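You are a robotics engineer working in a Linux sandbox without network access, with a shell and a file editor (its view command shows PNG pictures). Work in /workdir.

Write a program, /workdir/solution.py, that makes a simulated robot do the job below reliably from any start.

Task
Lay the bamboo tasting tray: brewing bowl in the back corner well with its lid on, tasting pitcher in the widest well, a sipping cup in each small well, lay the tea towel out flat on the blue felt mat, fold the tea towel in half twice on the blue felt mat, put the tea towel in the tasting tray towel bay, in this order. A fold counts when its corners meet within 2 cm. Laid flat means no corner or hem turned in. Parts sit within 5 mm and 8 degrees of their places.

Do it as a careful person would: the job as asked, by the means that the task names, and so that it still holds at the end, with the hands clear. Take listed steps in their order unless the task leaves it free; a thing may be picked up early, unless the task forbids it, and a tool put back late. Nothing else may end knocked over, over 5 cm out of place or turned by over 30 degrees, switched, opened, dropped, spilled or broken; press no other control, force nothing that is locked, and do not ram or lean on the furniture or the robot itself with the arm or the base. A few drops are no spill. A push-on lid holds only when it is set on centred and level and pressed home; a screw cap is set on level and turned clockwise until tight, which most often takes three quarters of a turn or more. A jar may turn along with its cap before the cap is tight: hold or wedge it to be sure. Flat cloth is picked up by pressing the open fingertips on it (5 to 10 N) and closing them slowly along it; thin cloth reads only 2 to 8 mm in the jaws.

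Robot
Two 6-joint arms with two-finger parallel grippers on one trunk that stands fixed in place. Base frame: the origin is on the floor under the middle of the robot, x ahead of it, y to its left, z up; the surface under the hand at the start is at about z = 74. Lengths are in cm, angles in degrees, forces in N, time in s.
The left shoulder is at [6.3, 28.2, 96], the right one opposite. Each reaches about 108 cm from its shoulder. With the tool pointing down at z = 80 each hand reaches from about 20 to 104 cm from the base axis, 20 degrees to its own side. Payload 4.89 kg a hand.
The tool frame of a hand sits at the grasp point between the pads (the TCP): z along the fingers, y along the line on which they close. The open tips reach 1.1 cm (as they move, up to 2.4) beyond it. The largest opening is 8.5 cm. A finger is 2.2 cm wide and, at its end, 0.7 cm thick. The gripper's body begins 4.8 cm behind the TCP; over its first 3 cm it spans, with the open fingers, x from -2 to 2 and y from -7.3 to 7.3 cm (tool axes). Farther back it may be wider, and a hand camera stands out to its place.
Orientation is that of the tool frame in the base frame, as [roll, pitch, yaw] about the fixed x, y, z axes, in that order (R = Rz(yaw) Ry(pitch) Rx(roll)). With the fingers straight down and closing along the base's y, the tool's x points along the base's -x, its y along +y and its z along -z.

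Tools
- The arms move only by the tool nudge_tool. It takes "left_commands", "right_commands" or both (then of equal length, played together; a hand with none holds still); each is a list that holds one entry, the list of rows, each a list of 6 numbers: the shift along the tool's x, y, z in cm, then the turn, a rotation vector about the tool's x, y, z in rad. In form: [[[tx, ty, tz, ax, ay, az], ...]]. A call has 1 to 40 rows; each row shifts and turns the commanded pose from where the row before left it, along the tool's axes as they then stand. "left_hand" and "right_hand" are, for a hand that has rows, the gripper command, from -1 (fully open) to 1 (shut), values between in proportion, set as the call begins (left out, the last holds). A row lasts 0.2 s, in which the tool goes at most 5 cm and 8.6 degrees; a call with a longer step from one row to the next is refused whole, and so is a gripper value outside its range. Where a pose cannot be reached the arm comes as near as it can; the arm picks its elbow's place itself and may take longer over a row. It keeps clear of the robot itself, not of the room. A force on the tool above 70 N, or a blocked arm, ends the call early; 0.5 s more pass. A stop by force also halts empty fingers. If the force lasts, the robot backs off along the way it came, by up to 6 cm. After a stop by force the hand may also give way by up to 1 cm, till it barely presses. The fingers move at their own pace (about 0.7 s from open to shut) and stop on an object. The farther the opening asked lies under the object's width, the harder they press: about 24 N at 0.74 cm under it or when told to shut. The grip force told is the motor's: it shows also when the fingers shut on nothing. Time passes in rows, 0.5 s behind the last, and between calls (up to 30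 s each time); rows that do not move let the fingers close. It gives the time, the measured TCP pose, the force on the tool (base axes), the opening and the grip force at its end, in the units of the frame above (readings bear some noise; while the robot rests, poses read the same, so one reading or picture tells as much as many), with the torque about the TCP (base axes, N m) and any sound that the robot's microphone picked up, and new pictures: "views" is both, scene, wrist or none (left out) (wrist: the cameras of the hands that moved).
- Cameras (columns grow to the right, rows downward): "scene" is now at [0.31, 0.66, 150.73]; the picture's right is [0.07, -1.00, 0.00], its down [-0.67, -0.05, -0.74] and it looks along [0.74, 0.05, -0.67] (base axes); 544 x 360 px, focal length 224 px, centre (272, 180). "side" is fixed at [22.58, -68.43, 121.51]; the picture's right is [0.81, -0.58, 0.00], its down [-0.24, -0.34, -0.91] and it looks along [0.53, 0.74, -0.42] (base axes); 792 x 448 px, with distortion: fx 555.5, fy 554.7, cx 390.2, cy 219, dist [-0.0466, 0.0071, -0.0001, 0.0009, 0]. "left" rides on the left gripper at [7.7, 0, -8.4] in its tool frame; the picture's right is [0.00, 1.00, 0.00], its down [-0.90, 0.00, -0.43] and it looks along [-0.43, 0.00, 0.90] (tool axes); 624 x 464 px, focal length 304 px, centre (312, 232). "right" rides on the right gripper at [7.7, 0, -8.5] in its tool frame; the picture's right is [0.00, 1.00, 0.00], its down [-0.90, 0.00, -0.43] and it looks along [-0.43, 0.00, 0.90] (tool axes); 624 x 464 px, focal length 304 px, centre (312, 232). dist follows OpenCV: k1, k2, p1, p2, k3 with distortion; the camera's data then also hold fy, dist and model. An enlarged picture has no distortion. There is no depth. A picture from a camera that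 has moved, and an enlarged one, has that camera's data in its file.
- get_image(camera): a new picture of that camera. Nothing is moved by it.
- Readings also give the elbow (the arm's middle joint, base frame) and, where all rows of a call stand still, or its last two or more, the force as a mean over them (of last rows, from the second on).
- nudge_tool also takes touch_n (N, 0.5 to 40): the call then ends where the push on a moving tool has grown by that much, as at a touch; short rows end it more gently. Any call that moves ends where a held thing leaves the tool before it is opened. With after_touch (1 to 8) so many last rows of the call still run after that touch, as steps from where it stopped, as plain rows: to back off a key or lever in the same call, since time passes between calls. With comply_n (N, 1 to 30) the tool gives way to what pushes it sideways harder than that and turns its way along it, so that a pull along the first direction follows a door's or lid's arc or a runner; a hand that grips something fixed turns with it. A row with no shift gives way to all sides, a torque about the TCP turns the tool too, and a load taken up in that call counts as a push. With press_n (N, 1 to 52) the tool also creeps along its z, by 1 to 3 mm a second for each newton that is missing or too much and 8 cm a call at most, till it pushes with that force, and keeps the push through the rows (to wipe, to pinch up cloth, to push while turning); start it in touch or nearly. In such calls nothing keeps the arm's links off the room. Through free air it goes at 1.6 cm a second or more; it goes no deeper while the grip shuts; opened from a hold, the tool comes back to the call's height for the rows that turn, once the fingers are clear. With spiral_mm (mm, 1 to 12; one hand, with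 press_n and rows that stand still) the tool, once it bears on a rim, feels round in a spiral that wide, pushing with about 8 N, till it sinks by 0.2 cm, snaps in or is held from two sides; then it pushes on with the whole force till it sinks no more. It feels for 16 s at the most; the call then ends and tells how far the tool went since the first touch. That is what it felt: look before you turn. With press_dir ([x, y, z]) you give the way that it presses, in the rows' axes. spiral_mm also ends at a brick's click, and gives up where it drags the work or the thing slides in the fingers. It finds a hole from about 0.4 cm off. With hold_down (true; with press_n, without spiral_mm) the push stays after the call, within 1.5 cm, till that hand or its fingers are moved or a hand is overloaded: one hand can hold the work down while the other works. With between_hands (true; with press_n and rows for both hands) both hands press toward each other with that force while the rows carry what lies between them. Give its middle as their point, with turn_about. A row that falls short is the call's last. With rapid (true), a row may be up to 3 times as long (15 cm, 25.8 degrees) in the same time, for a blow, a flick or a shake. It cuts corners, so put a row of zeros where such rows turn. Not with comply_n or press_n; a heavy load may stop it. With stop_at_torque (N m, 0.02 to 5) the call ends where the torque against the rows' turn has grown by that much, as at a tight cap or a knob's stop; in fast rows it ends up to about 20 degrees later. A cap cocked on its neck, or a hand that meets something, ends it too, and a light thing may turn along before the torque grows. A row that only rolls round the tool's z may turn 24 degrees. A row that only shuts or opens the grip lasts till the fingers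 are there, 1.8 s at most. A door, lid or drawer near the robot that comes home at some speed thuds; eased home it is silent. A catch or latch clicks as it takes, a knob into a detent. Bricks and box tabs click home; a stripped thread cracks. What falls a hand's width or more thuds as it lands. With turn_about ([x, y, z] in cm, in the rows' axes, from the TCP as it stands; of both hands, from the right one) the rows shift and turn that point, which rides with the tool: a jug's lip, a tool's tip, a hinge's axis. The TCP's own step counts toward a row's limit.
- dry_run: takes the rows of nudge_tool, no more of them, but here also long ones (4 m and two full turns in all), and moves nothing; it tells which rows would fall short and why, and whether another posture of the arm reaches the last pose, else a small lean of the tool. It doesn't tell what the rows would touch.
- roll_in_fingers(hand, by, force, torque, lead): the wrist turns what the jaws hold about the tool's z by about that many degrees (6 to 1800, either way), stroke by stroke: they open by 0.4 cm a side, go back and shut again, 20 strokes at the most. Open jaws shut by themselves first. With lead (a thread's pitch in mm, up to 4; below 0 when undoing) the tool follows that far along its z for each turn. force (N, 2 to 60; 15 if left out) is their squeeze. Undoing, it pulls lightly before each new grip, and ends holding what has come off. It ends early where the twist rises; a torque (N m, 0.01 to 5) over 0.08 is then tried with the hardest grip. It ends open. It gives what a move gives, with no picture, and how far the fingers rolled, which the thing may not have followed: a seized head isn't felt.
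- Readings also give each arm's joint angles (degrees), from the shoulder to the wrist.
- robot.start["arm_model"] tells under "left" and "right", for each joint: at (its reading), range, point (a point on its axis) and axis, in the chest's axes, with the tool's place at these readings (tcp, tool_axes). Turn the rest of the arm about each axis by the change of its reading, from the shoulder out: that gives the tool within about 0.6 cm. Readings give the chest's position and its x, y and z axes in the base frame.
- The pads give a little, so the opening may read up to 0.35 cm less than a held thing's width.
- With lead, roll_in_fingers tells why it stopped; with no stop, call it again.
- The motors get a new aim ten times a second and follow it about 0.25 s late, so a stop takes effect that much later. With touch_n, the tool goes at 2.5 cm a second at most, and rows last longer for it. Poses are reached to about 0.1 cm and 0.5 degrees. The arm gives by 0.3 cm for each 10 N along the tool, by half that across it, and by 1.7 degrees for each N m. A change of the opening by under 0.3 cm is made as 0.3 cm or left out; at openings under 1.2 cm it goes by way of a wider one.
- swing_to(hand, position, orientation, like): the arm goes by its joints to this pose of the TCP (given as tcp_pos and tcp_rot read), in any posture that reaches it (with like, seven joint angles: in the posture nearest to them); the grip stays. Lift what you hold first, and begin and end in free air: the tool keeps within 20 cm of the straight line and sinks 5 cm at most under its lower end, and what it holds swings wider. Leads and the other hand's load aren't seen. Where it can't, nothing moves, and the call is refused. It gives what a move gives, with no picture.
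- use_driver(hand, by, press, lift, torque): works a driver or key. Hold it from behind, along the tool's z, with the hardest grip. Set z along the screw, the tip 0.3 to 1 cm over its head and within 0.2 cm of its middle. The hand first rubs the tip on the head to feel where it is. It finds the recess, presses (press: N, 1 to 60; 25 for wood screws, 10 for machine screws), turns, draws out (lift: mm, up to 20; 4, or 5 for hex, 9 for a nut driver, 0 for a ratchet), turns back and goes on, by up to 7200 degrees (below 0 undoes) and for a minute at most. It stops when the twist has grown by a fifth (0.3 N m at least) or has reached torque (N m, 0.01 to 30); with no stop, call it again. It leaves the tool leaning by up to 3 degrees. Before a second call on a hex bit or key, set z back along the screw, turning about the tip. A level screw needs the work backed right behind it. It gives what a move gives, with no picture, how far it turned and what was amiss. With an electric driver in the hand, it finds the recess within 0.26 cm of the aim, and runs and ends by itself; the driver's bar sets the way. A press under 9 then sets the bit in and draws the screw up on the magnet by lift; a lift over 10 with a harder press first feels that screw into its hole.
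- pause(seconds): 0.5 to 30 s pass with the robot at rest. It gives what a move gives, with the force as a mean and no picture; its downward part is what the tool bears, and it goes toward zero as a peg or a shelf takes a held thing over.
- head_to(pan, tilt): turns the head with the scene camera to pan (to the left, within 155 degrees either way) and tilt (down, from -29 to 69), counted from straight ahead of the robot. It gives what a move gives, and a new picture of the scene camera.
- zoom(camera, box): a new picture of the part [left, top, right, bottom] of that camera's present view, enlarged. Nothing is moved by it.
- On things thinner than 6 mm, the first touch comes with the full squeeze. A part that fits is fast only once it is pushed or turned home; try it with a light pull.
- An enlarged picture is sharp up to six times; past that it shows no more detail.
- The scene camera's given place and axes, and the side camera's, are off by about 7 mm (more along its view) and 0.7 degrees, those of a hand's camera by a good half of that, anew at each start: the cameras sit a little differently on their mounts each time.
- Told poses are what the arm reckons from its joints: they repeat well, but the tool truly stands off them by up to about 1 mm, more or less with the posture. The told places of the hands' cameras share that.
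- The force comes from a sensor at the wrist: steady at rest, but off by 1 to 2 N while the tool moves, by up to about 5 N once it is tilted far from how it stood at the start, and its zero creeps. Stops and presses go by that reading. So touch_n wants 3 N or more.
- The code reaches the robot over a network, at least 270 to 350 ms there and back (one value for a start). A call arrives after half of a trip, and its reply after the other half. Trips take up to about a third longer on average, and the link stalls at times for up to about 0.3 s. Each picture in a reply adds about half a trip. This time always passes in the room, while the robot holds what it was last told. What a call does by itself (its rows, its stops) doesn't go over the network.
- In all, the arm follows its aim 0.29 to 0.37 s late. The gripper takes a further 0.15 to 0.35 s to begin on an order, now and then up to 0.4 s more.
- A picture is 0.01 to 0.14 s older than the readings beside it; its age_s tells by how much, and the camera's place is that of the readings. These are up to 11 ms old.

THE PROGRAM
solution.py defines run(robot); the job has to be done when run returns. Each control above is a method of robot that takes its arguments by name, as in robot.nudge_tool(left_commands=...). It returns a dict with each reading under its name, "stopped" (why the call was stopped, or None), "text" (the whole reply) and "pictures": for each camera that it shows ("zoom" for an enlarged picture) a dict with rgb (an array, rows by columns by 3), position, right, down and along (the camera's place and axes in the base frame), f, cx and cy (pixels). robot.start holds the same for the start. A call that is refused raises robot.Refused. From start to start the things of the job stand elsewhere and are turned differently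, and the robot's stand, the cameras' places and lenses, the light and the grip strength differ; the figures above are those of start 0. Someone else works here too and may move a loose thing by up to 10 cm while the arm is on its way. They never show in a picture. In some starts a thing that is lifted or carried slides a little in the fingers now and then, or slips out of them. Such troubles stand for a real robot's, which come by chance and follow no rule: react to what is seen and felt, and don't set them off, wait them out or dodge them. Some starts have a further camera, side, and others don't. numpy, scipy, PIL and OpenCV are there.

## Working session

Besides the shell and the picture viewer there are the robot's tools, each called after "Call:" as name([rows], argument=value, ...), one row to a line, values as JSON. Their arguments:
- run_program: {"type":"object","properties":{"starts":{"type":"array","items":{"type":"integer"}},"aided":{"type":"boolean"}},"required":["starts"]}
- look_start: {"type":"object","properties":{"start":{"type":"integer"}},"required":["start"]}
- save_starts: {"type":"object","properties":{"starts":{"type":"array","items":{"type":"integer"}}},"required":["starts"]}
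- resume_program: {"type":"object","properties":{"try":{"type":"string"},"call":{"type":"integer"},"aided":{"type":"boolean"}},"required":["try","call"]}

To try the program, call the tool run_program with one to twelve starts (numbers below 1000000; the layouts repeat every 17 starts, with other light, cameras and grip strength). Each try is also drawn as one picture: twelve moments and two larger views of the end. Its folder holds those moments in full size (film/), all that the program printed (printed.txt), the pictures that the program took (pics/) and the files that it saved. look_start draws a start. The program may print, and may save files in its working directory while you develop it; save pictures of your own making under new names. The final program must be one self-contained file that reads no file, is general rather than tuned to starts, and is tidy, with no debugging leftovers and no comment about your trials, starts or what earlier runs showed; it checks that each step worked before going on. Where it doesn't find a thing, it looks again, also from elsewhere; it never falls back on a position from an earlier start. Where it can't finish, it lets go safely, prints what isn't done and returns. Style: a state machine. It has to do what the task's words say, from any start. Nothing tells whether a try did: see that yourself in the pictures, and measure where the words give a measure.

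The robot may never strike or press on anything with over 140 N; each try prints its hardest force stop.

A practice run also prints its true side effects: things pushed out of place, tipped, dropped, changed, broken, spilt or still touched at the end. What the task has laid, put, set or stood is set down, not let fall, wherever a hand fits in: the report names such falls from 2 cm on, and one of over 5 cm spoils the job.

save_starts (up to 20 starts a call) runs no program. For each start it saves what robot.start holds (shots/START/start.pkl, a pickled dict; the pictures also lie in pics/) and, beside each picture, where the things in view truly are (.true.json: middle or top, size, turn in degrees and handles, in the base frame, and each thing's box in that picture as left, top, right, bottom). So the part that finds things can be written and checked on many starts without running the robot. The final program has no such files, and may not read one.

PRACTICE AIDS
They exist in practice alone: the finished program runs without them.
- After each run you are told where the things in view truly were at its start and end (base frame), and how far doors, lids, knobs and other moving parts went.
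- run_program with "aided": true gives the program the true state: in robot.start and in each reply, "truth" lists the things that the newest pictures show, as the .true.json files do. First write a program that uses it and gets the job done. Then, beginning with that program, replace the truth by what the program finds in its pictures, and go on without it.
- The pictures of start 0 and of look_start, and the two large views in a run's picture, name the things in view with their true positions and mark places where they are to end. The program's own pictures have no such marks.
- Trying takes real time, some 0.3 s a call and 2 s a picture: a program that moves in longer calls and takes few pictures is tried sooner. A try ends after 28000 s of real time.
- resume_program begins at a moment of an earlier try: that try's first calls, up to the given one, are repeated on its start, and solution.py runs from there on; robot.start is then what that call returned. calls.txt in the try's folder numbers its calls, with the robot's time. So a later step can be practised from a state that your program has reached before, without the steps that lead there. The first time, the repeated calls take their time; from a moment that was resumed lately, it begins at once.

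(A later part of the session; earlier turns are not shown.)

```bash
cd /workdir; mkdir -p tools out; cat > tools/summ.py <<'E'
import json,glob,pickle
for i in range(17):
    s=pickle.load(open(f'shots/{i}/start.pkl','rb'))
    print('==',i,s['left_tcp_pos'],s['left_tcp_rot'],s['right_tcp_pos'],s['right_tcp_rot'],s['head pan, tilt'],s['chest position'],list(s['pictures']), [round(p['f']) for p in s['pictures'].values()],[p['rgb'].shape for p in s['pictures'].values()])
    seen={}
    for f in sorted(glob.glob(f'shots/{i}/pics/*.true.json')):
        for t in json.load(open(f))['things']:
            t.pop('box',None)
            seen[json.dumps(t)]=t
    for t in seen.values():
        n=t.pop('name'); t.pop('tilt',None); t.pop('corners',None)
        print('   ',n,' '.join(f'{k}={v}' for k,v in t.items()))
E
python3 tools/summ.py
```

```text
== 0 [70.15, 30.19, 101.57] [180.0, 0.0, -180.0] [62.22, -18.29, 100.16] [180.0, 0.1, -180.0] [4.2, 42.4] [-0.02, 0.01, 95.99] ['scene', 'right', 'left', 'side'] [224, 304, 304, 556] [(360, 544, 3), (464, 624, 3), (464, 624, 3), (448, 792, 3)]
    bamboo tasting tray centre=[73.7, 30.3, 75.1] size=[35.6, 21.6, 2.2] yaw=-91.0 foot_top_z=[74.0, 76.2]
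    brewing bowl centre=[91.9, 48.8, 76.4] size=[6.4, 6.2, 4.8] yaw=-7.0 foot_top_z=[74.0, 78.8]
    tasting pitcher centre=[90.9, 25.2, 76.4] size=[5.0, 5.0, 4.8] yaw=-3.0 foot_top_z=[74.0, 78.8]
    sipping cup centre=[91.5, 16.2, 75.4] size=[4.8, 4.8, 2.8] yaw=2.0 foot_top_z=[74.0, 76.8]
    sipping cup centre=[104.1, 18.1, 75.4] size=[4.8, 4.8, 2.8] yaw=-13.0 foot_top_z=[74.0, 76.8]
    brewing bowl lid centre=[96.8, 34.3, 75.3] size=[6.4, 6.4, 2.6] yaw=4.0 foot_top_z=[74.0, 76.6]
    tea towel centre=[77.4, -31.9, 75.4] top_z=78.1 own_corners=[[80.0, -33.5, 74.1], [85.5, -37.3, 74.1], [72.6, -39.1, 74.1], [66.9, -22.2, 74.7]] lies_open=0.37
    blue felt mat top=[81.0, -5.5, 74.4] size=[35.0, 36.0] yaw=-90.0
    tasting tray towel bay top=[73.6, 23.5, 74.6] size=[20.2, 19.8] yaw=-91.0
    bamboo size sign centre=[74.0, -56.0, 80.9] size=[9.0, 3.0, 5.5] yaw=-85.0 foot_top_z=[78.1, 83.7]
== 1 [63.51, 34.08, 103.96] [-179.9, 0.0, 180.0] [57.02, -26.78, 98.86] [180.0, 0.1, -180.0] [5.5, 42.9] [0.01, 0.01, 95.99] ['scene', 'right', 'left', 'side'] [232, 304, 304, 588] [(360, 544, 3), (464, 624, 3), (464, 624, 3), (448, 792, 3)]
    bamboo tasting tray centre=[72.2, 36.6, 75.1] size=[35.6, 21.6, 2.2] yaw=-86.0 foot_top_z=[74.0, 76.2]
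    brewing bowl centre=[93.8, 48.5, 76.4] size=[6.4, 6.2, 4.8] yaw=17.0 foot_top_z=[74.0, 78.8]
    tasting pitcher centre=[94.2, 27.5, 76.4] size=[5.0, 5.0, 4.8] yaw=-7.0 foot_top_z=[74.0, 78.8]
    sipping cup centre=[89.0, 16.7, 75.4] size=[4.8, 4.8, 2.8] yaw=9.0 foot_top_z=[74.0, 76.8]
    sipping cup centre=[104.8, 15.4, 75.4] size=[4.8, 4.8, 2.8] yaw=-21.0 foot_top_z=[74.0, 76.8]
    brewing bowl lid centre=[96.0, 35.7, 75.3] size=[6.4, 6.4, 2.6] yaw=3.0 foot_top_z=[74.0, 76.6]
    tea towel centre=[77.4, -31.9, 75.4] top_z=78.1 own_corners=[[80.0, -33.5, 74.1], [85.5, -37.3, 74.1], [72.6, -39.1, 74.1], [66.9, -22.2, 74.7]] lies_open=0.37
    blue felt mat top=[81.0, -5.5, 74.4] size=[35.0, 36.0] yaw=-90.0
    tasting tray towel bay top=[72.7, 29.8, 74.6] size=[20.2, 19.8] yaw=-86.0
    bamboo size sign centre=[74.0, -56.0, 80.9] size=[9.0, 3.0, 5.5] yaw=-85.0 foot_top_z=[78.1, 83.7]
    folded green t-shirt centre=[74.3, -55.7, 77.1] size=[18.9, 22.9, 2.1] yaw=-89.0 foot_top_z=[76.1, 78.2]
    folded green t-shirt centre=[75.4, -56.4, 75.0] size=[18.9, 22.9, 2.1] yaw=-91.0 foot_top_z=[73.8, 76.2]
== 2 [52.51, 30.75, 98.34] [180.0, 0.0, -180.0] [51.92, -21.06, 105.98] [180.0, 0.0, -180.0] [-1.0, 44.5] [0.0, 0.02, 95.98] ['scene', 'right', 'left', 'side'] [217, 304, 304, 505] [(360, 544, 3), (464, 624, 3), (464, 624, 3), (448, 792, 3)]
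    bamboo tasting tray centre=[74.0, 32.7, 75.1] size=[35.6, 21.6, 2.2] yaw=-86.0 foot_top_z=[74.0, 76.2]
    brewing bowl centre=[93.2, 45.3, 76.4] size=[6.4, 6.2, 4.8] yaw=11.0 foot_top_z=[74.0, 78.8]
    tasting pitcher centre=[94.6, 27.7, 76.4] size=[5.0, 5.0, 4.8] yaw=-10.0 foot_top_z=[74.0, 78.8]
    sipping cup centre=[90.8, 19.5, 75.4] size=[4.8, 4.8, 2.8] yaw=-14.0 foot_top_z=[74.0, 76.8]
    sipping cup centre=[101.0, 17.4, 75.4] size=[4.8, 4.8, 2.8] yaw=21.0 foot_top_z=[74.0, 76.8]
    brewing bowl lid centre=[96.8, 35.9, 75.3] size=[6.4, 6.4, 2.6] yaw=2.0 foot_top_z=[74.0, 76.6]
    tea towel centre=[77.4, -31.9, 75.4] top_z=78.1 own_corners=[[80.0, -33.5, 74.1], [85.5, -37.3, 74.1], [72.6, -39.1, 74.1], [66.9, -22.2, 74.7]] lies_open=0.37
    blue felt mat top=[81.0, -5.5, 74.4] size=[35.0, 36.0] yaw=-90.0
    tasting tray towel bay top=[74.4, 25.9, 74.6] size=[20.2, 19.8] yaw=-86.0
== 3 [56.02, 32.42, 102.75] [180.0, 0.0, -180.0] [66.2, -24.48, 104.74] [180.0, -0.1, -179.9] [6.9, 43.6] [-0.0, 0.0, 96.0] ['scene', 'right', 'left', 'side'] [260, 304, 304, 588] [(360, 544, 3), (464, 624, 3), (464, 624, 3), (448, 792, 3)]
    bamboo tasting tray centre=[72.8, 36.4, 75.1] size=[35.6, 21.6, 2.2] yaw=-96.0 foot_top_z=[74.0, 76.2]
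    brewing bowl centre=[94.2, 49.5, 76.4] size=[6.4, 6.2, 4.8] yaw=-22.0 foot_top_z=[74.0, 78.8]
    tasting pitcher centre=[92.6, 27.2, 76.4] size=[5.0, 5.0, 4.8] yaw=-4.0 foot_top_z=[74.0, 78.8]
    sipping cup centre=[91.0, 15.9, 75.4] size=[4.8, 4.8, 2.8] yaw=3.0 foot_top_z=[74.0, 76.8]
    sipping cup centre=[103.6, 7.7, 75.4] size=[4.8, 4.8, 2.8] yaw=-34.0 foot_top_z=[74.0, 76.8]
    brewing bowl lid centre=[95.3, 38.0, 75.3] size=[6.4, 6.4, 2.6] yaw=-14.0 foot_top_z=[74.0, 76.6]
    tea towel centre=[77.4, -31.9, 75.4] top_z=78.1 own_corners=[[80.0, -33.5, 74.1], [85.5, -37.3, 74.1], [72.6, -39.1, 74.1], [66.9, -22.2, 74.7]] lies_open=0.37
    blue felt mat top=[81.0, -5.5, 74.4] size=[35.0, 36.0] yaw=-90.0
    tasting tray towel bay top=[72.1, 29.6, 74.6] size=[20.2, 19.8] yaw=-96.0
    bamboo size sign centre=[74.0, -56.0, 80.9] size=[9.0, 3.0, 5.5] yaw=-85.0 foot_top_z=[78.1, 83.7]
    folded green t-shirt centre=[74.3, -55.7, 77.1] size=[18.9, 22.9, 2.1] yaw=-89.0 foot_top_z=[76.1, 78.2]
    folded green t-shirt centre=[75.4, -56.4, 75.0] size=[18.9, 22.9, 2.1] yaw=-91.0 foot_top_z=[73.8, 76.2]
== 4 [63.52, 26.09, 102.34] [180.0, 0.0, 180.0] [66.81, -27.46, 99.91] [180.0, -0.1, 180.0] [4.4, 43.5] [0.01, -0.01, 96.01] ['scene', 'right', 'left', 'side'] [265, 304, 304, 588] [(360, 544, 3), (464, 624, 3), (464, 624, 3), (448, 792, 3)]
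    bamboo tasting tray centre=[71.6, 35.5, 75.1] size=[35.6, 21.6, 2.2] yaw=-88.0 foot_top_z=[74.0, 76.2]
    brewing bowl centre=[101.4, 36.8, 76.4] size=[6.4, 6.2, 4.8] yaw=-3.0 foot_top_z=[74.0, 78.8]
    tasting pitcher centre=[87.8, 26.3, 76.4] size=[5.0, 5.0, 4.8] yaw=12.0 foot_top_z=[74.0, 78.8]
    sipping cup centre=[91.0, 16.3, 75.4] size=[4.8, 4.8, 2.8] yaw=5.0 foot_top_z=[74.0, 76.8]
    sipping cup centre=[96.4, 24.9, 75.4] size=[4.8, 4.8, 2.8] yaw=-22.0 foot_top_z=[74.0, 76.8]
    brewing bowl lid centre=[91.4, 40.0, 75.3] size=[6.4, 6.4, 2.6] yaw=3.0 foot_top_z=[74.0, 76.6]
    tea towel centre=[77.4, -31.9, 75.4] top_z=78.1 own_corners=[[80.0, -33.5, 74.1], [85.5, -37.3, 74.1], [72.6, -39.1, 74.1], [66.9, -22.2, 74.7]] lies_open=0.37
    blue felt mat top=[81.0, -5.5, 74.4] size=[35.0, 36.0] yaw=-90.0
    tasting tray towel bay top=[71.8, 28.7, 74.6] size=[20.2, 19.8] yaw=-88.0
    bamboo size sign centre=[74.0, -56.0, 80.9] size=[9.0, 3.0, 5.5] yaw=-85.0 foot_top_z=[78.1, 83.7]
    folded green t-shirt centre=[74.3, -55.7, 77.1] size=[18.9, 22.9, 2.1] yaw=-89.0 foot_top_z=[76.1, 78.2]
    folded green t-shirt centre=[75.4, -56.4, 75.0] size=[18.9, 22.9, 2.1] yaw=-91.0 foot_top_z=[73.8, 76.2]
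== 5 [67.89, 40.35, 104.45] [179.9, 0.1, -179.9] [54.29, -14.21, 103.87] [-180.0, 0.1, 180.0] [4.0, 43.5] [-0.01, -0.0, 95.99] ['scene', 'right', 'left', 'side'] [224, 304, 304, 575] [(360, 544, 3), (464, 624, 3), (464, 624, 3), (448, 792, 3)]
    bamboo tasting tray centre=[73.3, 36.4, 75.1] size=[35.6, 21.6, 2.2] yaw=-94.0 foot_top_z=[74.0, 76.2]
    brewing bowl centre=[97.3, 47.7, 76.4] size=[6.4, 6.2, 4.8] yaw=16.0 foot_top_z=[74.0, 78.8]
    tasting pitcher centre=[94.0, 28.0, 76.4] size=[5.0, 5.0, 4.8] yaw=0.0 foot_top_z=[74.0, 78.8]
    sipping cup centre=[91.6, 17.1, 75.4] size=[4.8, 4.8, 2.8] yaw=4.0 foot_top_z=[74.0, 76.8]
    sipping cup centre=[100.4, 19.0, 75.4] size=[4.8, 4.8, 2.8] yaw=5.0 foot_top_z=[74.0, 76.8]
    brewing bowl lid centre=[97.5, 35.9, 75.3] size=[6.4, 6.4, 2.6] yaw=3.0 foot_top_z=[74.0, 76.6]
    tea towel centre=[77.4, -31.9, 75.4] top_z=78.1 own_corners=[[80.0, -33.5, 74.1], [85.5, -37.3, 74.1], [72.6, -39.1, 74.1], [66.9, -22.2, 74.7]] lies_open=0.37
    blue felt mat top=[81.0, -5.5, 74.4] size=[35.0, 36.0] yaw=-90.0
    tasting tray towel bay top=[72.8, 29.6, 74.6] size=[20.2, 19.8] yaw=-94.0
== 6 [52.42, 29.17, 98.96] [180.0, 0.0, -179.8] [65.44, -17.55, 97.89] [180.0, 0.0, -179.9] [-6.1, 30.9] [0.0, -0.0, 96.0] ['scene', 'right', 'left', 'side'] [205, 304, 304, 502] [(360, 544, 3), (464, 624, 3), (464, 624, 3), (448, 792, 3)]
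    bamboo tasting tray centre=[72.8, 34.3, 75.1] size=[35.6, 21.6, 2.2] yaw=-91.0 foot_top_z=[74.0, 76.2]
    brewing bowl centre=[97.0, 44.5, 76.4] size=[6.4, 6.2, 4.8] yaw=-24.0 foot_top_z=[74.0, 78.8]
    tasting pitcher centre=[93.6, 26.7, 76.4] size=[5.0, 5.0, 4.8] yaw=4.0 foot_top_z=[74.0, 78.8]
    sipping cup centre=[89.1, 18.6, 75.4] size=[4.8, 4.8, 2.8] yaw=-23.0 foot_top_z=[74.0, 76.8]
    sipping cup centre=[103.5, 18.4, 75.4] size=[4.8, 4.8, 2.8] yaw=-5.0 foot_top_z=[74.0, 76.8]
    brewing bowl lid centre=[95.8, 35.2, 75.3] size=[6.4, 6.4, 2.6] yaw=4.0 foot_top_z=[74.0, 76.6]
    tea towel centre=[77.4, -31.9, 75.4] top_z=78.1 own_corners=[[80.0, -33.5, 74.1], [85.5, -37.3, 74.1], [72.6, -39.1, 74.1], [66.9, -22.2, 74.7]] lies_open=0.37
    blue felt mat top=[81.0, -5.5, 74.4] size=[35.0, 36.0] yaw=-90.0
    tasting tray towel bay top=[72.6, 27.5, 74.6] size=[20.2, 19.8] yaw=-91.0
    bamboo size sign centre=[74.0, -56.0, 80.9] size=[9.0, 3.0, 5.5] yaw=-85.0 foot_top_z=[78.1, 83.7]
    folded green t-shirt centre=[74.3, -55.7, 77.1] size=[18.9, 22.9, 2.1] yaw=-89.0 foot_top_z=[76.1, 78.2]
== 7 [69.75, 31.92, 101.77] [-179.9, 0.0, 180.0] [53.92, -15.25, 102.16] [180.0, 0.0, 180.0] [11.0, 45.5] [0.01, -0.02, 96.01] ['scene', 'right', 'left', 'side'] [223, 304, 304, 588] [(360, 544, 3), (464, 624, 3), (464, 624, 3), (448, 792, 3)]
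    bamboo tasting tray centre=[74.0, 35.4, 75.1] size=[35.6, 21.6, 2.2] yaw=-88.0 foot_top_z=[74.0, 76.2]
    brewing bowl centre=[92.3, 44.0, 76.4] size=[6.4, 6.2, 4.8] yaw=4.0 foot_top_z=[74.0, 78.8]
    tasting pitcher centre=[91.5, 27.5, 76.4] size=[5.0, 5.0, 4.8] yaw=-6.0 foot_top_z=[74.0, 78.8]
    sipping cup centre=[90.3, 15.4, 75.4] size=[4.8, 4.8, 2.8] yaw=-2.0 foot_top_z=[74.0, 76.8]
    sipping cup centre=[104.9, 16.1, 75.4] size=[4.8, 4.8, 2.8] yaw=22.0 foot_top_z=[74.0, 76.8]
    brewing bowl lid centre=[94.0, 35.7, 75.3] size=[6.4, 6.4, 2.6] yaw=-6.0 foot_top_z=[74.0, 76.6]
    tea towel centre=[77.4, -31.9, 75.4] top_z=78.1 own_corners=[[80.0, -33.5, 74.1], [85.5, -37.3, 74.1], [72.6, -39.1, 74.1], [66.9, -22.2, 74.7]] lies_open=0.37
    blue felt mat top=[81.0, -5.5, 74.4] size=[35.0, 36.0] yaw=-90.0
    tasting tray towel bay top=[74.2, 28.6, 74.6] size=[20.2, 19.8] yaw=-88.0
== 8 [66.79, 31.86, 104.71] [180.0, 0.0, -180.0] [62.8, -22.51, 101.04] [-180.0, 0.0, -180.0] [-2.0, 39.4] [-0.01, 0.01, 96.01] ['scene', 'right', 'left', 'side'] [274, 304, 304, 539] [(360, 544, 3), (464, 624, 3), (464, 624, 3), (448, 792, 3)]
    bamboo tasting tray centre=[74.0, 32.0, 75.1] size=[35.6, 21.6, 2.2] yaw=-90.0 foot_top_z=[74.0, 76.2]
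    brewing bowl centre=[96.0, 47.1, 76.4] size=[6.4, 6.2, 4.8] yaw=-3.0 foot_top_z=[74.0, 78.8]
    tasting pitcher centre=[91.9, 27.1, 76.4] size=[5.0, 5.0, 4.8] yaw=-2.0 foot_top_z=[74.0, 78.8]
    sipping cup centre=[91.3, 14.8, 75.4] size=[4.8, 4.8, 2.8] yaw=-3.0 foot_top_z=[74.0, 76.8]
    sipping cup centre=[100.4, 12.9, 75.4] size=[4.8, 4.8, 2.8] yaw=26.0 foot_top_z=[74.0, 76.8]
    brewing bowl lid centre=[92.5, 35.7, 75.3] size=[6.4, 6.4, 2.6] yaw=27.0 foot_top_z=[74.0, 76.6]
    tea towel centre=[77.4, -31.9, 75.4] top_z=78.1 own_corners=[[80.0, -33.5, 74.1], [85.5, -37.3, 74.1], [72.6, -39.1, 74.1], [66.9, -22.2, 74.7]] lies_open=0.37
    blue felt mat top=[81.0, -5.5, 74.4] size=[35.0, 36.0] yaw=-90.0
    tasting tray towel bay top=[74.0, 25.2, 74.6] size=[20.2, 19.8] yaw=-90.0
    bamboo size sign centre=[74.0, -56.0, 80.9] size=[9.0, 3.0, 5.5] yaw=-85.0 foot_top_z=[78.1, 83.7]
    folded green t-shirt centre=[74.3, -55.7, 77.1] size=[18.9, 22.9, 2.1] yaw=-89.0 foot_top_z=[76.1, 78.2]
    folded green t-shirt centre=[75.4, -56.4, 75.0] size=[18.9, 22.9, 2.1] yaw=-91.0 foot_top_z=[73.8, 76.2]
== 9 [67.82, 31.49, 98.75] [-180.0, 0.0, 180.0] [58.38, -19.25, 108.16] [180.0, -0.1, -179.9] [0.5, 43.7] [-0.02, -0.0, 96.0] ['scene', 'right', 'left', 'side'] [274, 304, 304, 588] [(360, 544, 3), (464, 624, 3), (464, 624, 3), (448, 792, 3)]
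    bamboo tasting tray centre=[74.6, 33.8, 75.1] size=[35.6, 21.6, 2.2] yaw=-89.0 foot_top_z=[74.0, 76.2]
    brewing bowl centre=[97.5, 47.7, 76.4] size=[6.4, 6.2, 4.8] yaw=-1.0 foot_top_z=[74.0, 78.8]
    tasting pitcher centre=[94.3, 27.3, 76.4] size=[5.0, 5.0, 4.8] yaw=-4.0 foot_top_z=[74.0, 78.8]
    sipping cup centre=[91.3, 14.4, 75.4] size=[4.8, 4.8, 2.8] yaw=-11.0 foot_top_z=[74.0, 76.8]
    sipping cup centre=[101.4, 19.7, 75.4] size=[4.8, 4.8, 2.8] yaw=-2.0 foot_top_z=[74.0, 76.8]
    brewing bowl lid centre=[91.2, 39.7, 75.3] size=[6.4, 6.4, 2.6] yaw=1.0 foot_top_z=[74.0, 76.6]
    tea towel centre=[77.4, -31.9, 75.4] top_z=78.1 own_corners=[[80.0, -33.5, 74.1], [85.5, -37.3, 74.1], [72.6, -39.1, 74.1], [66.9, -22.2, 74.7]] lies_open=0.37
    blue felt mat top=[81.0, -5.5, 74.4] size=[35.0, 36.0] yaw=-90.0
    tasting tray towel bay top=[74.7, 27.0, 74.6] size=[20.2, 19.8] yaw=-89.0
== 10 [56.86, 23.07, 106.98] [-180.0, 0.0, -180.0] [52.42, -19.84, 104.18] [-180.0, 0.0, -180.0] [4.4, 43.1] [-0.0, 0.01, 95.99] ['scene', 'right', 'left', 'side'] [253, 304, 304, 521] [(360, 544, 3), (464, 624, 3), (464, 624, 3), (448, 792, 3)]
    bamboo tasting tray centre=[72.3, 32.0, 75.1] size=[35.6, 21.6, 2.2] yaw=-94.0 foot_top_z=[74.0, 76.2]
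    brewing bowl centre=[94.5, 45.7, 76.4] size=[6.4, 6.2, 4.8] yaw=5.0 foot_top_z=[74.0, 78.8]
    tasting pitcher centre=[90.5, 24.4, 76.4] size=[5.0, 5.0, 4.8] yaw=-9.0 foot_top_z=[74.0, 78.8]
    sipping cup centre=[89.6, 16.9, 75.4] size=[4.8, 4.8, 2.8] yaw=-2.0 foot_top_z=[74.0, 76.8]
    sipping cup centre=[99.0, 15.8, 75.4] size=[4.8, 4.8, 2.8] yaw=11.0 foot_top_z=[74.0, 76.8]
    brewing bowl lid centre=[96.7, 35.4, 75.3] size=[6.4, 6.4, 2.6] yaw=-15.0 foot_top_z=[74.0, 76.6]
    tea towel centre=[77.4, -31.9, 75.4] top_z=78.1 own_corners=[[80.0, -33.5, 74.1], [85.5, -37.3, 74.1], [72.6, -39.1, 74.1], [66.9, -22.2, 74.7]] lies_open=0.37
    blue felt mat top=[81.0, -5.5, 74.4] size=[35.0, 36.0] yaw=-90.0
    tasting tray towel bay top=[71.8, 25.2, 74.6] size=[20.2, 19.8] yaw=-94.0
== 11 [53.35, 32.15, 99.97] [180.0, 0.0, 180.0] [54.18, -26.03, 99.17] [-180.0, -0.1, 180.0] [5.8, 44.1] [0.02, -0.01, 96.0] ['scene', 'right', 'left', 'side'] [225, 304, 304, 588] [(360, 544, 3), (464, 624, 3), (464, 624, 3), (448, 792, 3)]
    bamboo tasting tray centre=[73.4, 36.6, 75.1] size=[35.6, 21.6, 2.2] yaw=-89.0 foot_top_z=[74.0, 76.2]
    brewing bowl centre=[98.4, 43.9, 76.4] size=[6.4, 6.2, 4.8] yaw=2.0 foot_top_z=[74.0, 78.8]
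    tasting pitcher centre=[94.1, 27.2, 76.4] size=[5.0, 5.0, 4.8] yaw=-5.0 foot_top_z=[74.0, 78.8]
    sipping cup centre=[90.1, 15.4, 75.4] size=[4.8, 4.8, 2.8] yaw=-16.0 foot_top_z=[74.0, 76.8]
    sipping cup centre=[102.1, 9.8, 75.4] size=[4.8, 4.8, 2.8] yaw=-13.0 foot_top_z=[74.0, 76.8]
    brewing bowl lid centre=[90.5, 35.5, 75.3] size=[6.4, 6.4, 2.6] yaw=1.0 foot_top_z=[74.0, 76.6]
    tea towel centre=[77.4, -31.9, 75.4] top_z=78.1 own_corners=[[80.0, -33.5, 74.1], [85.5, -37.3, 74.1], [72.6, -39.1, 74.1], [66.9, -22.2, 74.7]] lies_open=0.37
    blue felt mat top=[81.0, -5.5, 74.4] size=[35.0, 36.0] yaw=-90.0
    tasting tray towel bay top=[73.6, 29.8, 74.6] size=[20.2, 19.8] yaw=-89.0
    bamboo size sign centre=[74.0, -56.0, 80.9] size=[9.0, 3.0, 5.5] yaw=-85.0 foot_top_z=[78.1, 83.7]
    folded green t-shirt centre=[74.3, -55.7, 77.1] size=[18.9, 22.9, 2.1] yaw=-89.0 foot_top_z=[76.1, 78.2]
    folded green t-shirt centre=[75.4, -56.4, 75.0] size=[18.9, 22.9, 2.1] yaw=-91.0 foot_top_z=[73.8, 76.2]
== 12 [59.67, 20.04, 105.21] [180.0, 0.0, -180.0] [53.8, -15.68, 107.41] [179.9, 0.0, 180.0] [-1.2, 44.1] [-0.02, -0.01, 96.0] ['scene', 'right', 'left', 'side'] [245, 304, 304, 588] [(360, 544, 3), (464, 624, 3), (464, 624, 3), (448, 792, 3)]
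    bamboo tasting tray centre=[74.0, 30.4, 75.1] size=[35.6, 21.6, 2.2] yaw=-93.0 foot_top_z=[74.0, 76.2]
    brewing bowl centre=[97.6, 45.5, 76.4] size=[6.4, 6.2, 4.8] yaw=23.0 foot_top_z=[74.0, 78.8]
    tasting pitcher centre=[90.8, 27.0, 76.4] size=[5.0, 5.0, 4.8] yaw=7.0 foot_top_z=[74.0, 78.8]
    sipping cup centre=[90.7, 15.9, 75.4] size=[4.8, 4.8, 2.8] yaw=9.0 foot_top_z=[74.0, 76.8]
    sipping cup centre=[101.3, 6.0, 75.4] size=[4.8, 4.8, 2.8] yaw=34.0 foot_top_z=[74.0, 76.8]
    brewing bowl lid centre=[95.9, 34.7, 75.3] size=[6.4, 6.4, 2.6] yaw=1.0 foot_top_z=[74.0, 76.6]
    tea towel centre=[77.4, -31.9, 75.4] top_z=78.1 own_corners=[[80.0, -33.5, 74.1], [85.5, -37.3, 74.1], [72.6, -39.1, 74.1], [66.9, -22.2, 74.7]] lies_open=0.37
    blue felt mat top=[81.0, -5.5, 74.4] size=[35.0, 36.0] yaw=-90.0
    tasting tray towel bay top=[73.6, 23.7, 74.6] size=[20.2, 19.8] yaw=-93.0
== 13 [66.89, 32.83, 103.63] [180.0, 0.0, 180.0] [68.16, -25.17, 101.62] [180.0, 0.0, 180.0] [2.6, 42.7] [0.0, 0.01, 95.99] ['scene', 'right', 'left', 'side'] [219, 304, 304, 566] [(360, 544, 3), (464, 624, 3), (464, 624, 3), (448, 792, 3)]
    bamboo tasting tray centre=[73.9, 32.3, 75.1] size=[35.6, 21.6, 2.2] yaw=-85.0 foot_top_z=[74.0, 76.2]
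    brewing bowl centre=[92.6, 45.8, 76.4] size=[6.4, 6.2, 4.8] yaw=20.0 foot_top_z=[74.0, 78.8]
    tasting pitcher centre=[90.8, 25.4, 76.4] size=[5.0, 5.0, 4.8] yaw=8.0 foot_top_z=[74.0, 78.8]
    sipping cup centre=[91.0, 14.0, 75.4] size=[4.8, 4.8, 2.8] yaw=32.0 foot_top_z=[74.0, 76.8]
    sipping cup centre=[99.7, 19.5, 75.4] size=[4.8, 4.8, 2.8] yaw=-18.0 foot_top_z=[74.0, 76.8]
    brewing bowl lid centre=[94.6, 36.0, 75.3] size=[6.4, 6.4, 2.6] yaw=-13.0 foot_top_z=[74.0, 76.6]
    tea towel centre=[77.4, -31.9, 75.4] top_z=78.1 own_corners=[[80.0, -33.5, 74.1], [85.5, -37.3, 74.1], [72.6, -39.1, 74.1], [66.9, -22.2, 74.7]] lies_open=0.37
    blue felt mat top=[81.0, -5.5, 74.4] size=[35.0, 36.0] yaw=-90.0
    tasting tray towel bay top=[74.4, 25.5, 74.6] size=[20.2, 19.8] yaw=-85.0
    bamboo size sign centre=[74.0, -56.0, 80.9] size=[9.0, 3.0, 5.5] yaw=-85.0 foot_top_z=[78.1, 83.7]
    folded green t-shirt centre=[74.3, -55.7, 77.1] size=[18.9, 22.9, 2.1] yaw=-89.0 foot_top_z=[76.1, 78.2]
    folded green t-shirt centre=[75.4, -56.4, 75.0] size=[18.9, 22.9, 2.1] yaw=-91.0 foot_top_z=[73.8, 76.2]
== 14 [65.36, 34.39, 104.49] [180.0, 0.0, 180.0] [58.33, -20.71, 100.5] [-180.0, 0.0, 180.0] [5.0, 43.7] [0.0, -0.01, 96.0] ['scene', 'right', 'left', 'side'] [272, 304, 304, 520] [(360, 544, 3), (464, 624, 3), (464, 624, 3), (448, 792, 3)]
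    bamboo tasting tray centre=[72.4, 36.4, 75.1] size=[35.6, 21.6, 2.2] yaw=-92.0 foot_top_z=[74.0, 76.2]
    brewing bowl centre=[93.6, 48.6, 76.4] size=[6.4, 6.2, 4.8] yaw=34.0 foot_top_z=[74.0, 78.8]
    tasting pitcher centre=[94.4, 27.0, 76.4] size=[5.0, 5.0, 4.8] yaw=0.0 foot_top_z=[74.0, 78.8]
    sipping cup centre=[88.9, 19.9, 75.4] size=[4.8, 4.8, 2.8] yaw=-2.0 foot_top_z=[74.0, 76.8]
    sipping cup centre=[101.8, 10.7, 75.4] size=[4.8, 4.8, 2.8] yaw=26.0 foot_top_z=[74.0, 76.8]
    brewing bowl lid centre=[96.1, 37.6, 75.3] size=[6.4, 6.4, 2.6] yaw=14.0 foot_top_z=[74.0, 76.6]
    tea towel centre=[77.4, -31.9, 75.4] top_z=78.1 own_corners=[[80.0, -33.5, 74.1], [85.5, -37.3, 74.1], [72.6, -39.1, 74.1], [66.9, -22.2, 74.7]] lies_open=0.37
    blue felt mat top=[81.0, -5.5, 74.4] size=[35.0, 36.0] yaw=-90.0
    tasting tray towel bay top=[72.1, 29.6, 74.6] size=[20.2, 19.8] yaw=-92.0
    bamboo size sign centre=[74.0, -56.0, 80.9] size=[9.0, 3.0, 5.5] yaw=-85.0 foot_top_z=[78.1, 83.7]
== 15 [56.09, 25.23, 99.61] [-180.0, 0.0, 180.0] [68.97, -28.92, 98.67] [-180.0, 0.0, 180.0] [-1.9, 44.2] [-0.0, 0.01, 96.0] ['scene', 'right', 'left', 'side'] [204, 304, 304, 588] [(360, 544, 3), (464, 624, 3), (464, 624, 3), (448, 792, 3)]
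    bamboo tasting tray centre=[74.5, 31.7, 75.1] size=[35.6, 21.6, 2.2] yaw=-92.0 foot_top_z=[74.0, 76.2]
    brewing bowl centre=[91.9, 49.5, 76.4] size=[6.4, 6.2, 4.8] yaw=23.0 foot_top_z=[74.0, 78.8]
    tasting pitcher centre=[90.9, 27.7, 76.4] size=[5.0, 5.0, 4.8] yaw=-5.0 foot_top_z=[74.0, 78.8]
    sipping cup centre=[90.9, 19.9, 75.4] size=[4.8, 4.8, 2.8] yaw=-17.0 foot_top_z=[74.0, 76.8]
    sipping cup centre=[102.3, 14.4, 75.4] size=[4.8, 4.8, 2.8] yaw=-4.0 foot_top_z=[74.0, 76.8]
    brewing bowl lid centre=[91.9, 38.4, 75.3] size=[6.4, 6.4, 2.6] yaw=27.0 foot_top_z=[74.0, 76.6]
    tea towel centre=[77.4, -31.9, 75.4] top_z=78.1 own_corners=[[80.0, -33.5, 74.1], [85.5, -37.3, 74.1], [72.6, -39.1, 74.1], [66.9, -22.2, 74.7]] lies_open=0.37
    blue felt mat top=[81.0, -5.5, 74.4] size=[35.0, 36.0] yaw=-90.0
    tasting tray towel bay top=[74.3, 24.9, 74.6] size=[20.2, 19.8] yaw=-92.0
    bamboo size sign centre=[74.0, -56.0, 80.9] size=[9.0, 3.0, 5.5] yaw=-85.0 foot_top_z=[78.1, 83.7]
    folded green t-shirt centre=[74.3, -55.7, 77.1] size=[18.9, 22.9, 2.1] yaw=-89.0 foot_top_z=[76.1, 78.2]
    folded green t-shirt centre=[75.4, -56.4, 75.0] size=[18.9, 22.9, 2.1] yaw=-91.0 foot_top_z=[73.8, 76.2]
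    lacquer tray centre=[94.5, -55.0, 74.6] size=[15.6, 10.0, 1.3] yaw=-90.0 foot_top_z=[74.0, 75.3]
== 16 [64.35, 37.31, 106.19] [-180.0, 0.0, -180.0] [63.09, -23.26, 99.15] [180.0, 0.1, 180.0] [3.3, 43.5] [0.0, -0.01, 96.0] ['scene', 'right', 'left', 'side'] [266, 304, 304, 588] [(360, 544, 3), (464, 624, 3), (464, 624, 3), (448, 792, 3)]
    bamboo tasting tray centre=[72.1, 30.2, 75.1] size=[35.6, 21.6, 2.2] yaw=-92.0 foot_top_z=[74.0, 76.2]
    brewing bowl centre=[94.3, 45.8, 76.4] size=[6.4, 6.2, 4.8] yaw=-1.0 foot_top_z=[74.0, 78.8]
    tasting pitcher centre=[90.1, 26.1, 76.4] size=[5.0, 5.0, 4.8] yaw=-25.0 foot_top_z=[74.0, 78.8]
    sipping cup centre=[90.1, 14.0, 75.4] size=[4.8, 4.8, 2.8] yaw=-12.0 foot_top_z=[74.0, 76.8]
    sipping cup centre=[102.8, 13.1, 75.4] size=[4.8, 4.8, 2.8] yaw=21.0 foot_top_z=[74.0, 76.8]
    brewing bowl lid centre=[95.5, 36.0, 75.3] size=[6.4, 6.4, 2.6] yaw=27.0 foot_top_z=[74.0, 76.6]
    tea towel centre=[77.4, -31.9, 75.4] top_z=78.1 own_corners=[[80.0, -33.5, 74.1], [85.5, -37.3, 74.1], [72.6, -39.1, 74.1], [66.9, -22.2, 74.7]] lies_open=0.37
    blue felt mat top=[81.0, -5.5, 74.4] size=[35.0, 36.0] yaw=-90.0
    tasting tray towel bay top=[72.0, 23.4, 74.6] size=[20.2, 19.8] yaw=-92.0
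    bamboo size sign centre=[74.0, -56.0, 80.9] size=[9.0, 3.0, 5.5] yaw=-85.0 foot_top_z=[78.1, 83.7]
    folded green t-shirt centre=[74.3, -55.7, 77.1] size=[18.9, 22.9, 2.1] yaw=-89.0 foot_top_z=[76.1, 78.2]
    folded green t-shirt centre=[75.4, -56.4, 75.0] size=[18.9, 22.9, 2.1] yaw=-91.0 foot_top_z=[73.8, 76.2]
```

```bash
cd /workdir; cat > tools/mont.py <<'E'
import sys,cv2,numpy as np
out=sys.argv[1]; cols=int(sys.argv[2]); w=int(sys.argv[3])
ims=[]
for f in sys.argv[4:]:
    im=cv2.imread(f); h=int(im.shape[0]*w/im.shape[1])
    im=cv2.resize(im,(w,h),interpolation=cv2.INTER_AREA if w<im.shape[1] else cv2.INTER_CUBIC)
    cv2.putText(im,f[-28:],(3,12),0,0.4,(0,255,255),1)
    ims.append(im)
H=max(i.shape[0] for i in ims)
ims=[cv2.copyMakeBorder(i,0,H-i.shape[0],0,0,0) for i in ims]
while len(ims)%cols: ims.append(ims[0]*0)
cv2.imwrite(out,np.vstack([np.hstack(ims[i:i+cols]) for i in range(0,len(ims),cols)]))
E
python3 tools/mont.py out/m1.png 4 480 $(for i in 1 2 3 4 5 6 7 8; do echo shots/$i/pics/000_right.png shots/$i/pics/000_left.png; done);python3 tools/mont.py out/m2.png 4 480 $(for i in 9 10 11 12 13 14 15 16; do echo shots/$i/pics/000_right.png shots/$i/pics/000_left.png; done)
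```

```text
(no output)
```

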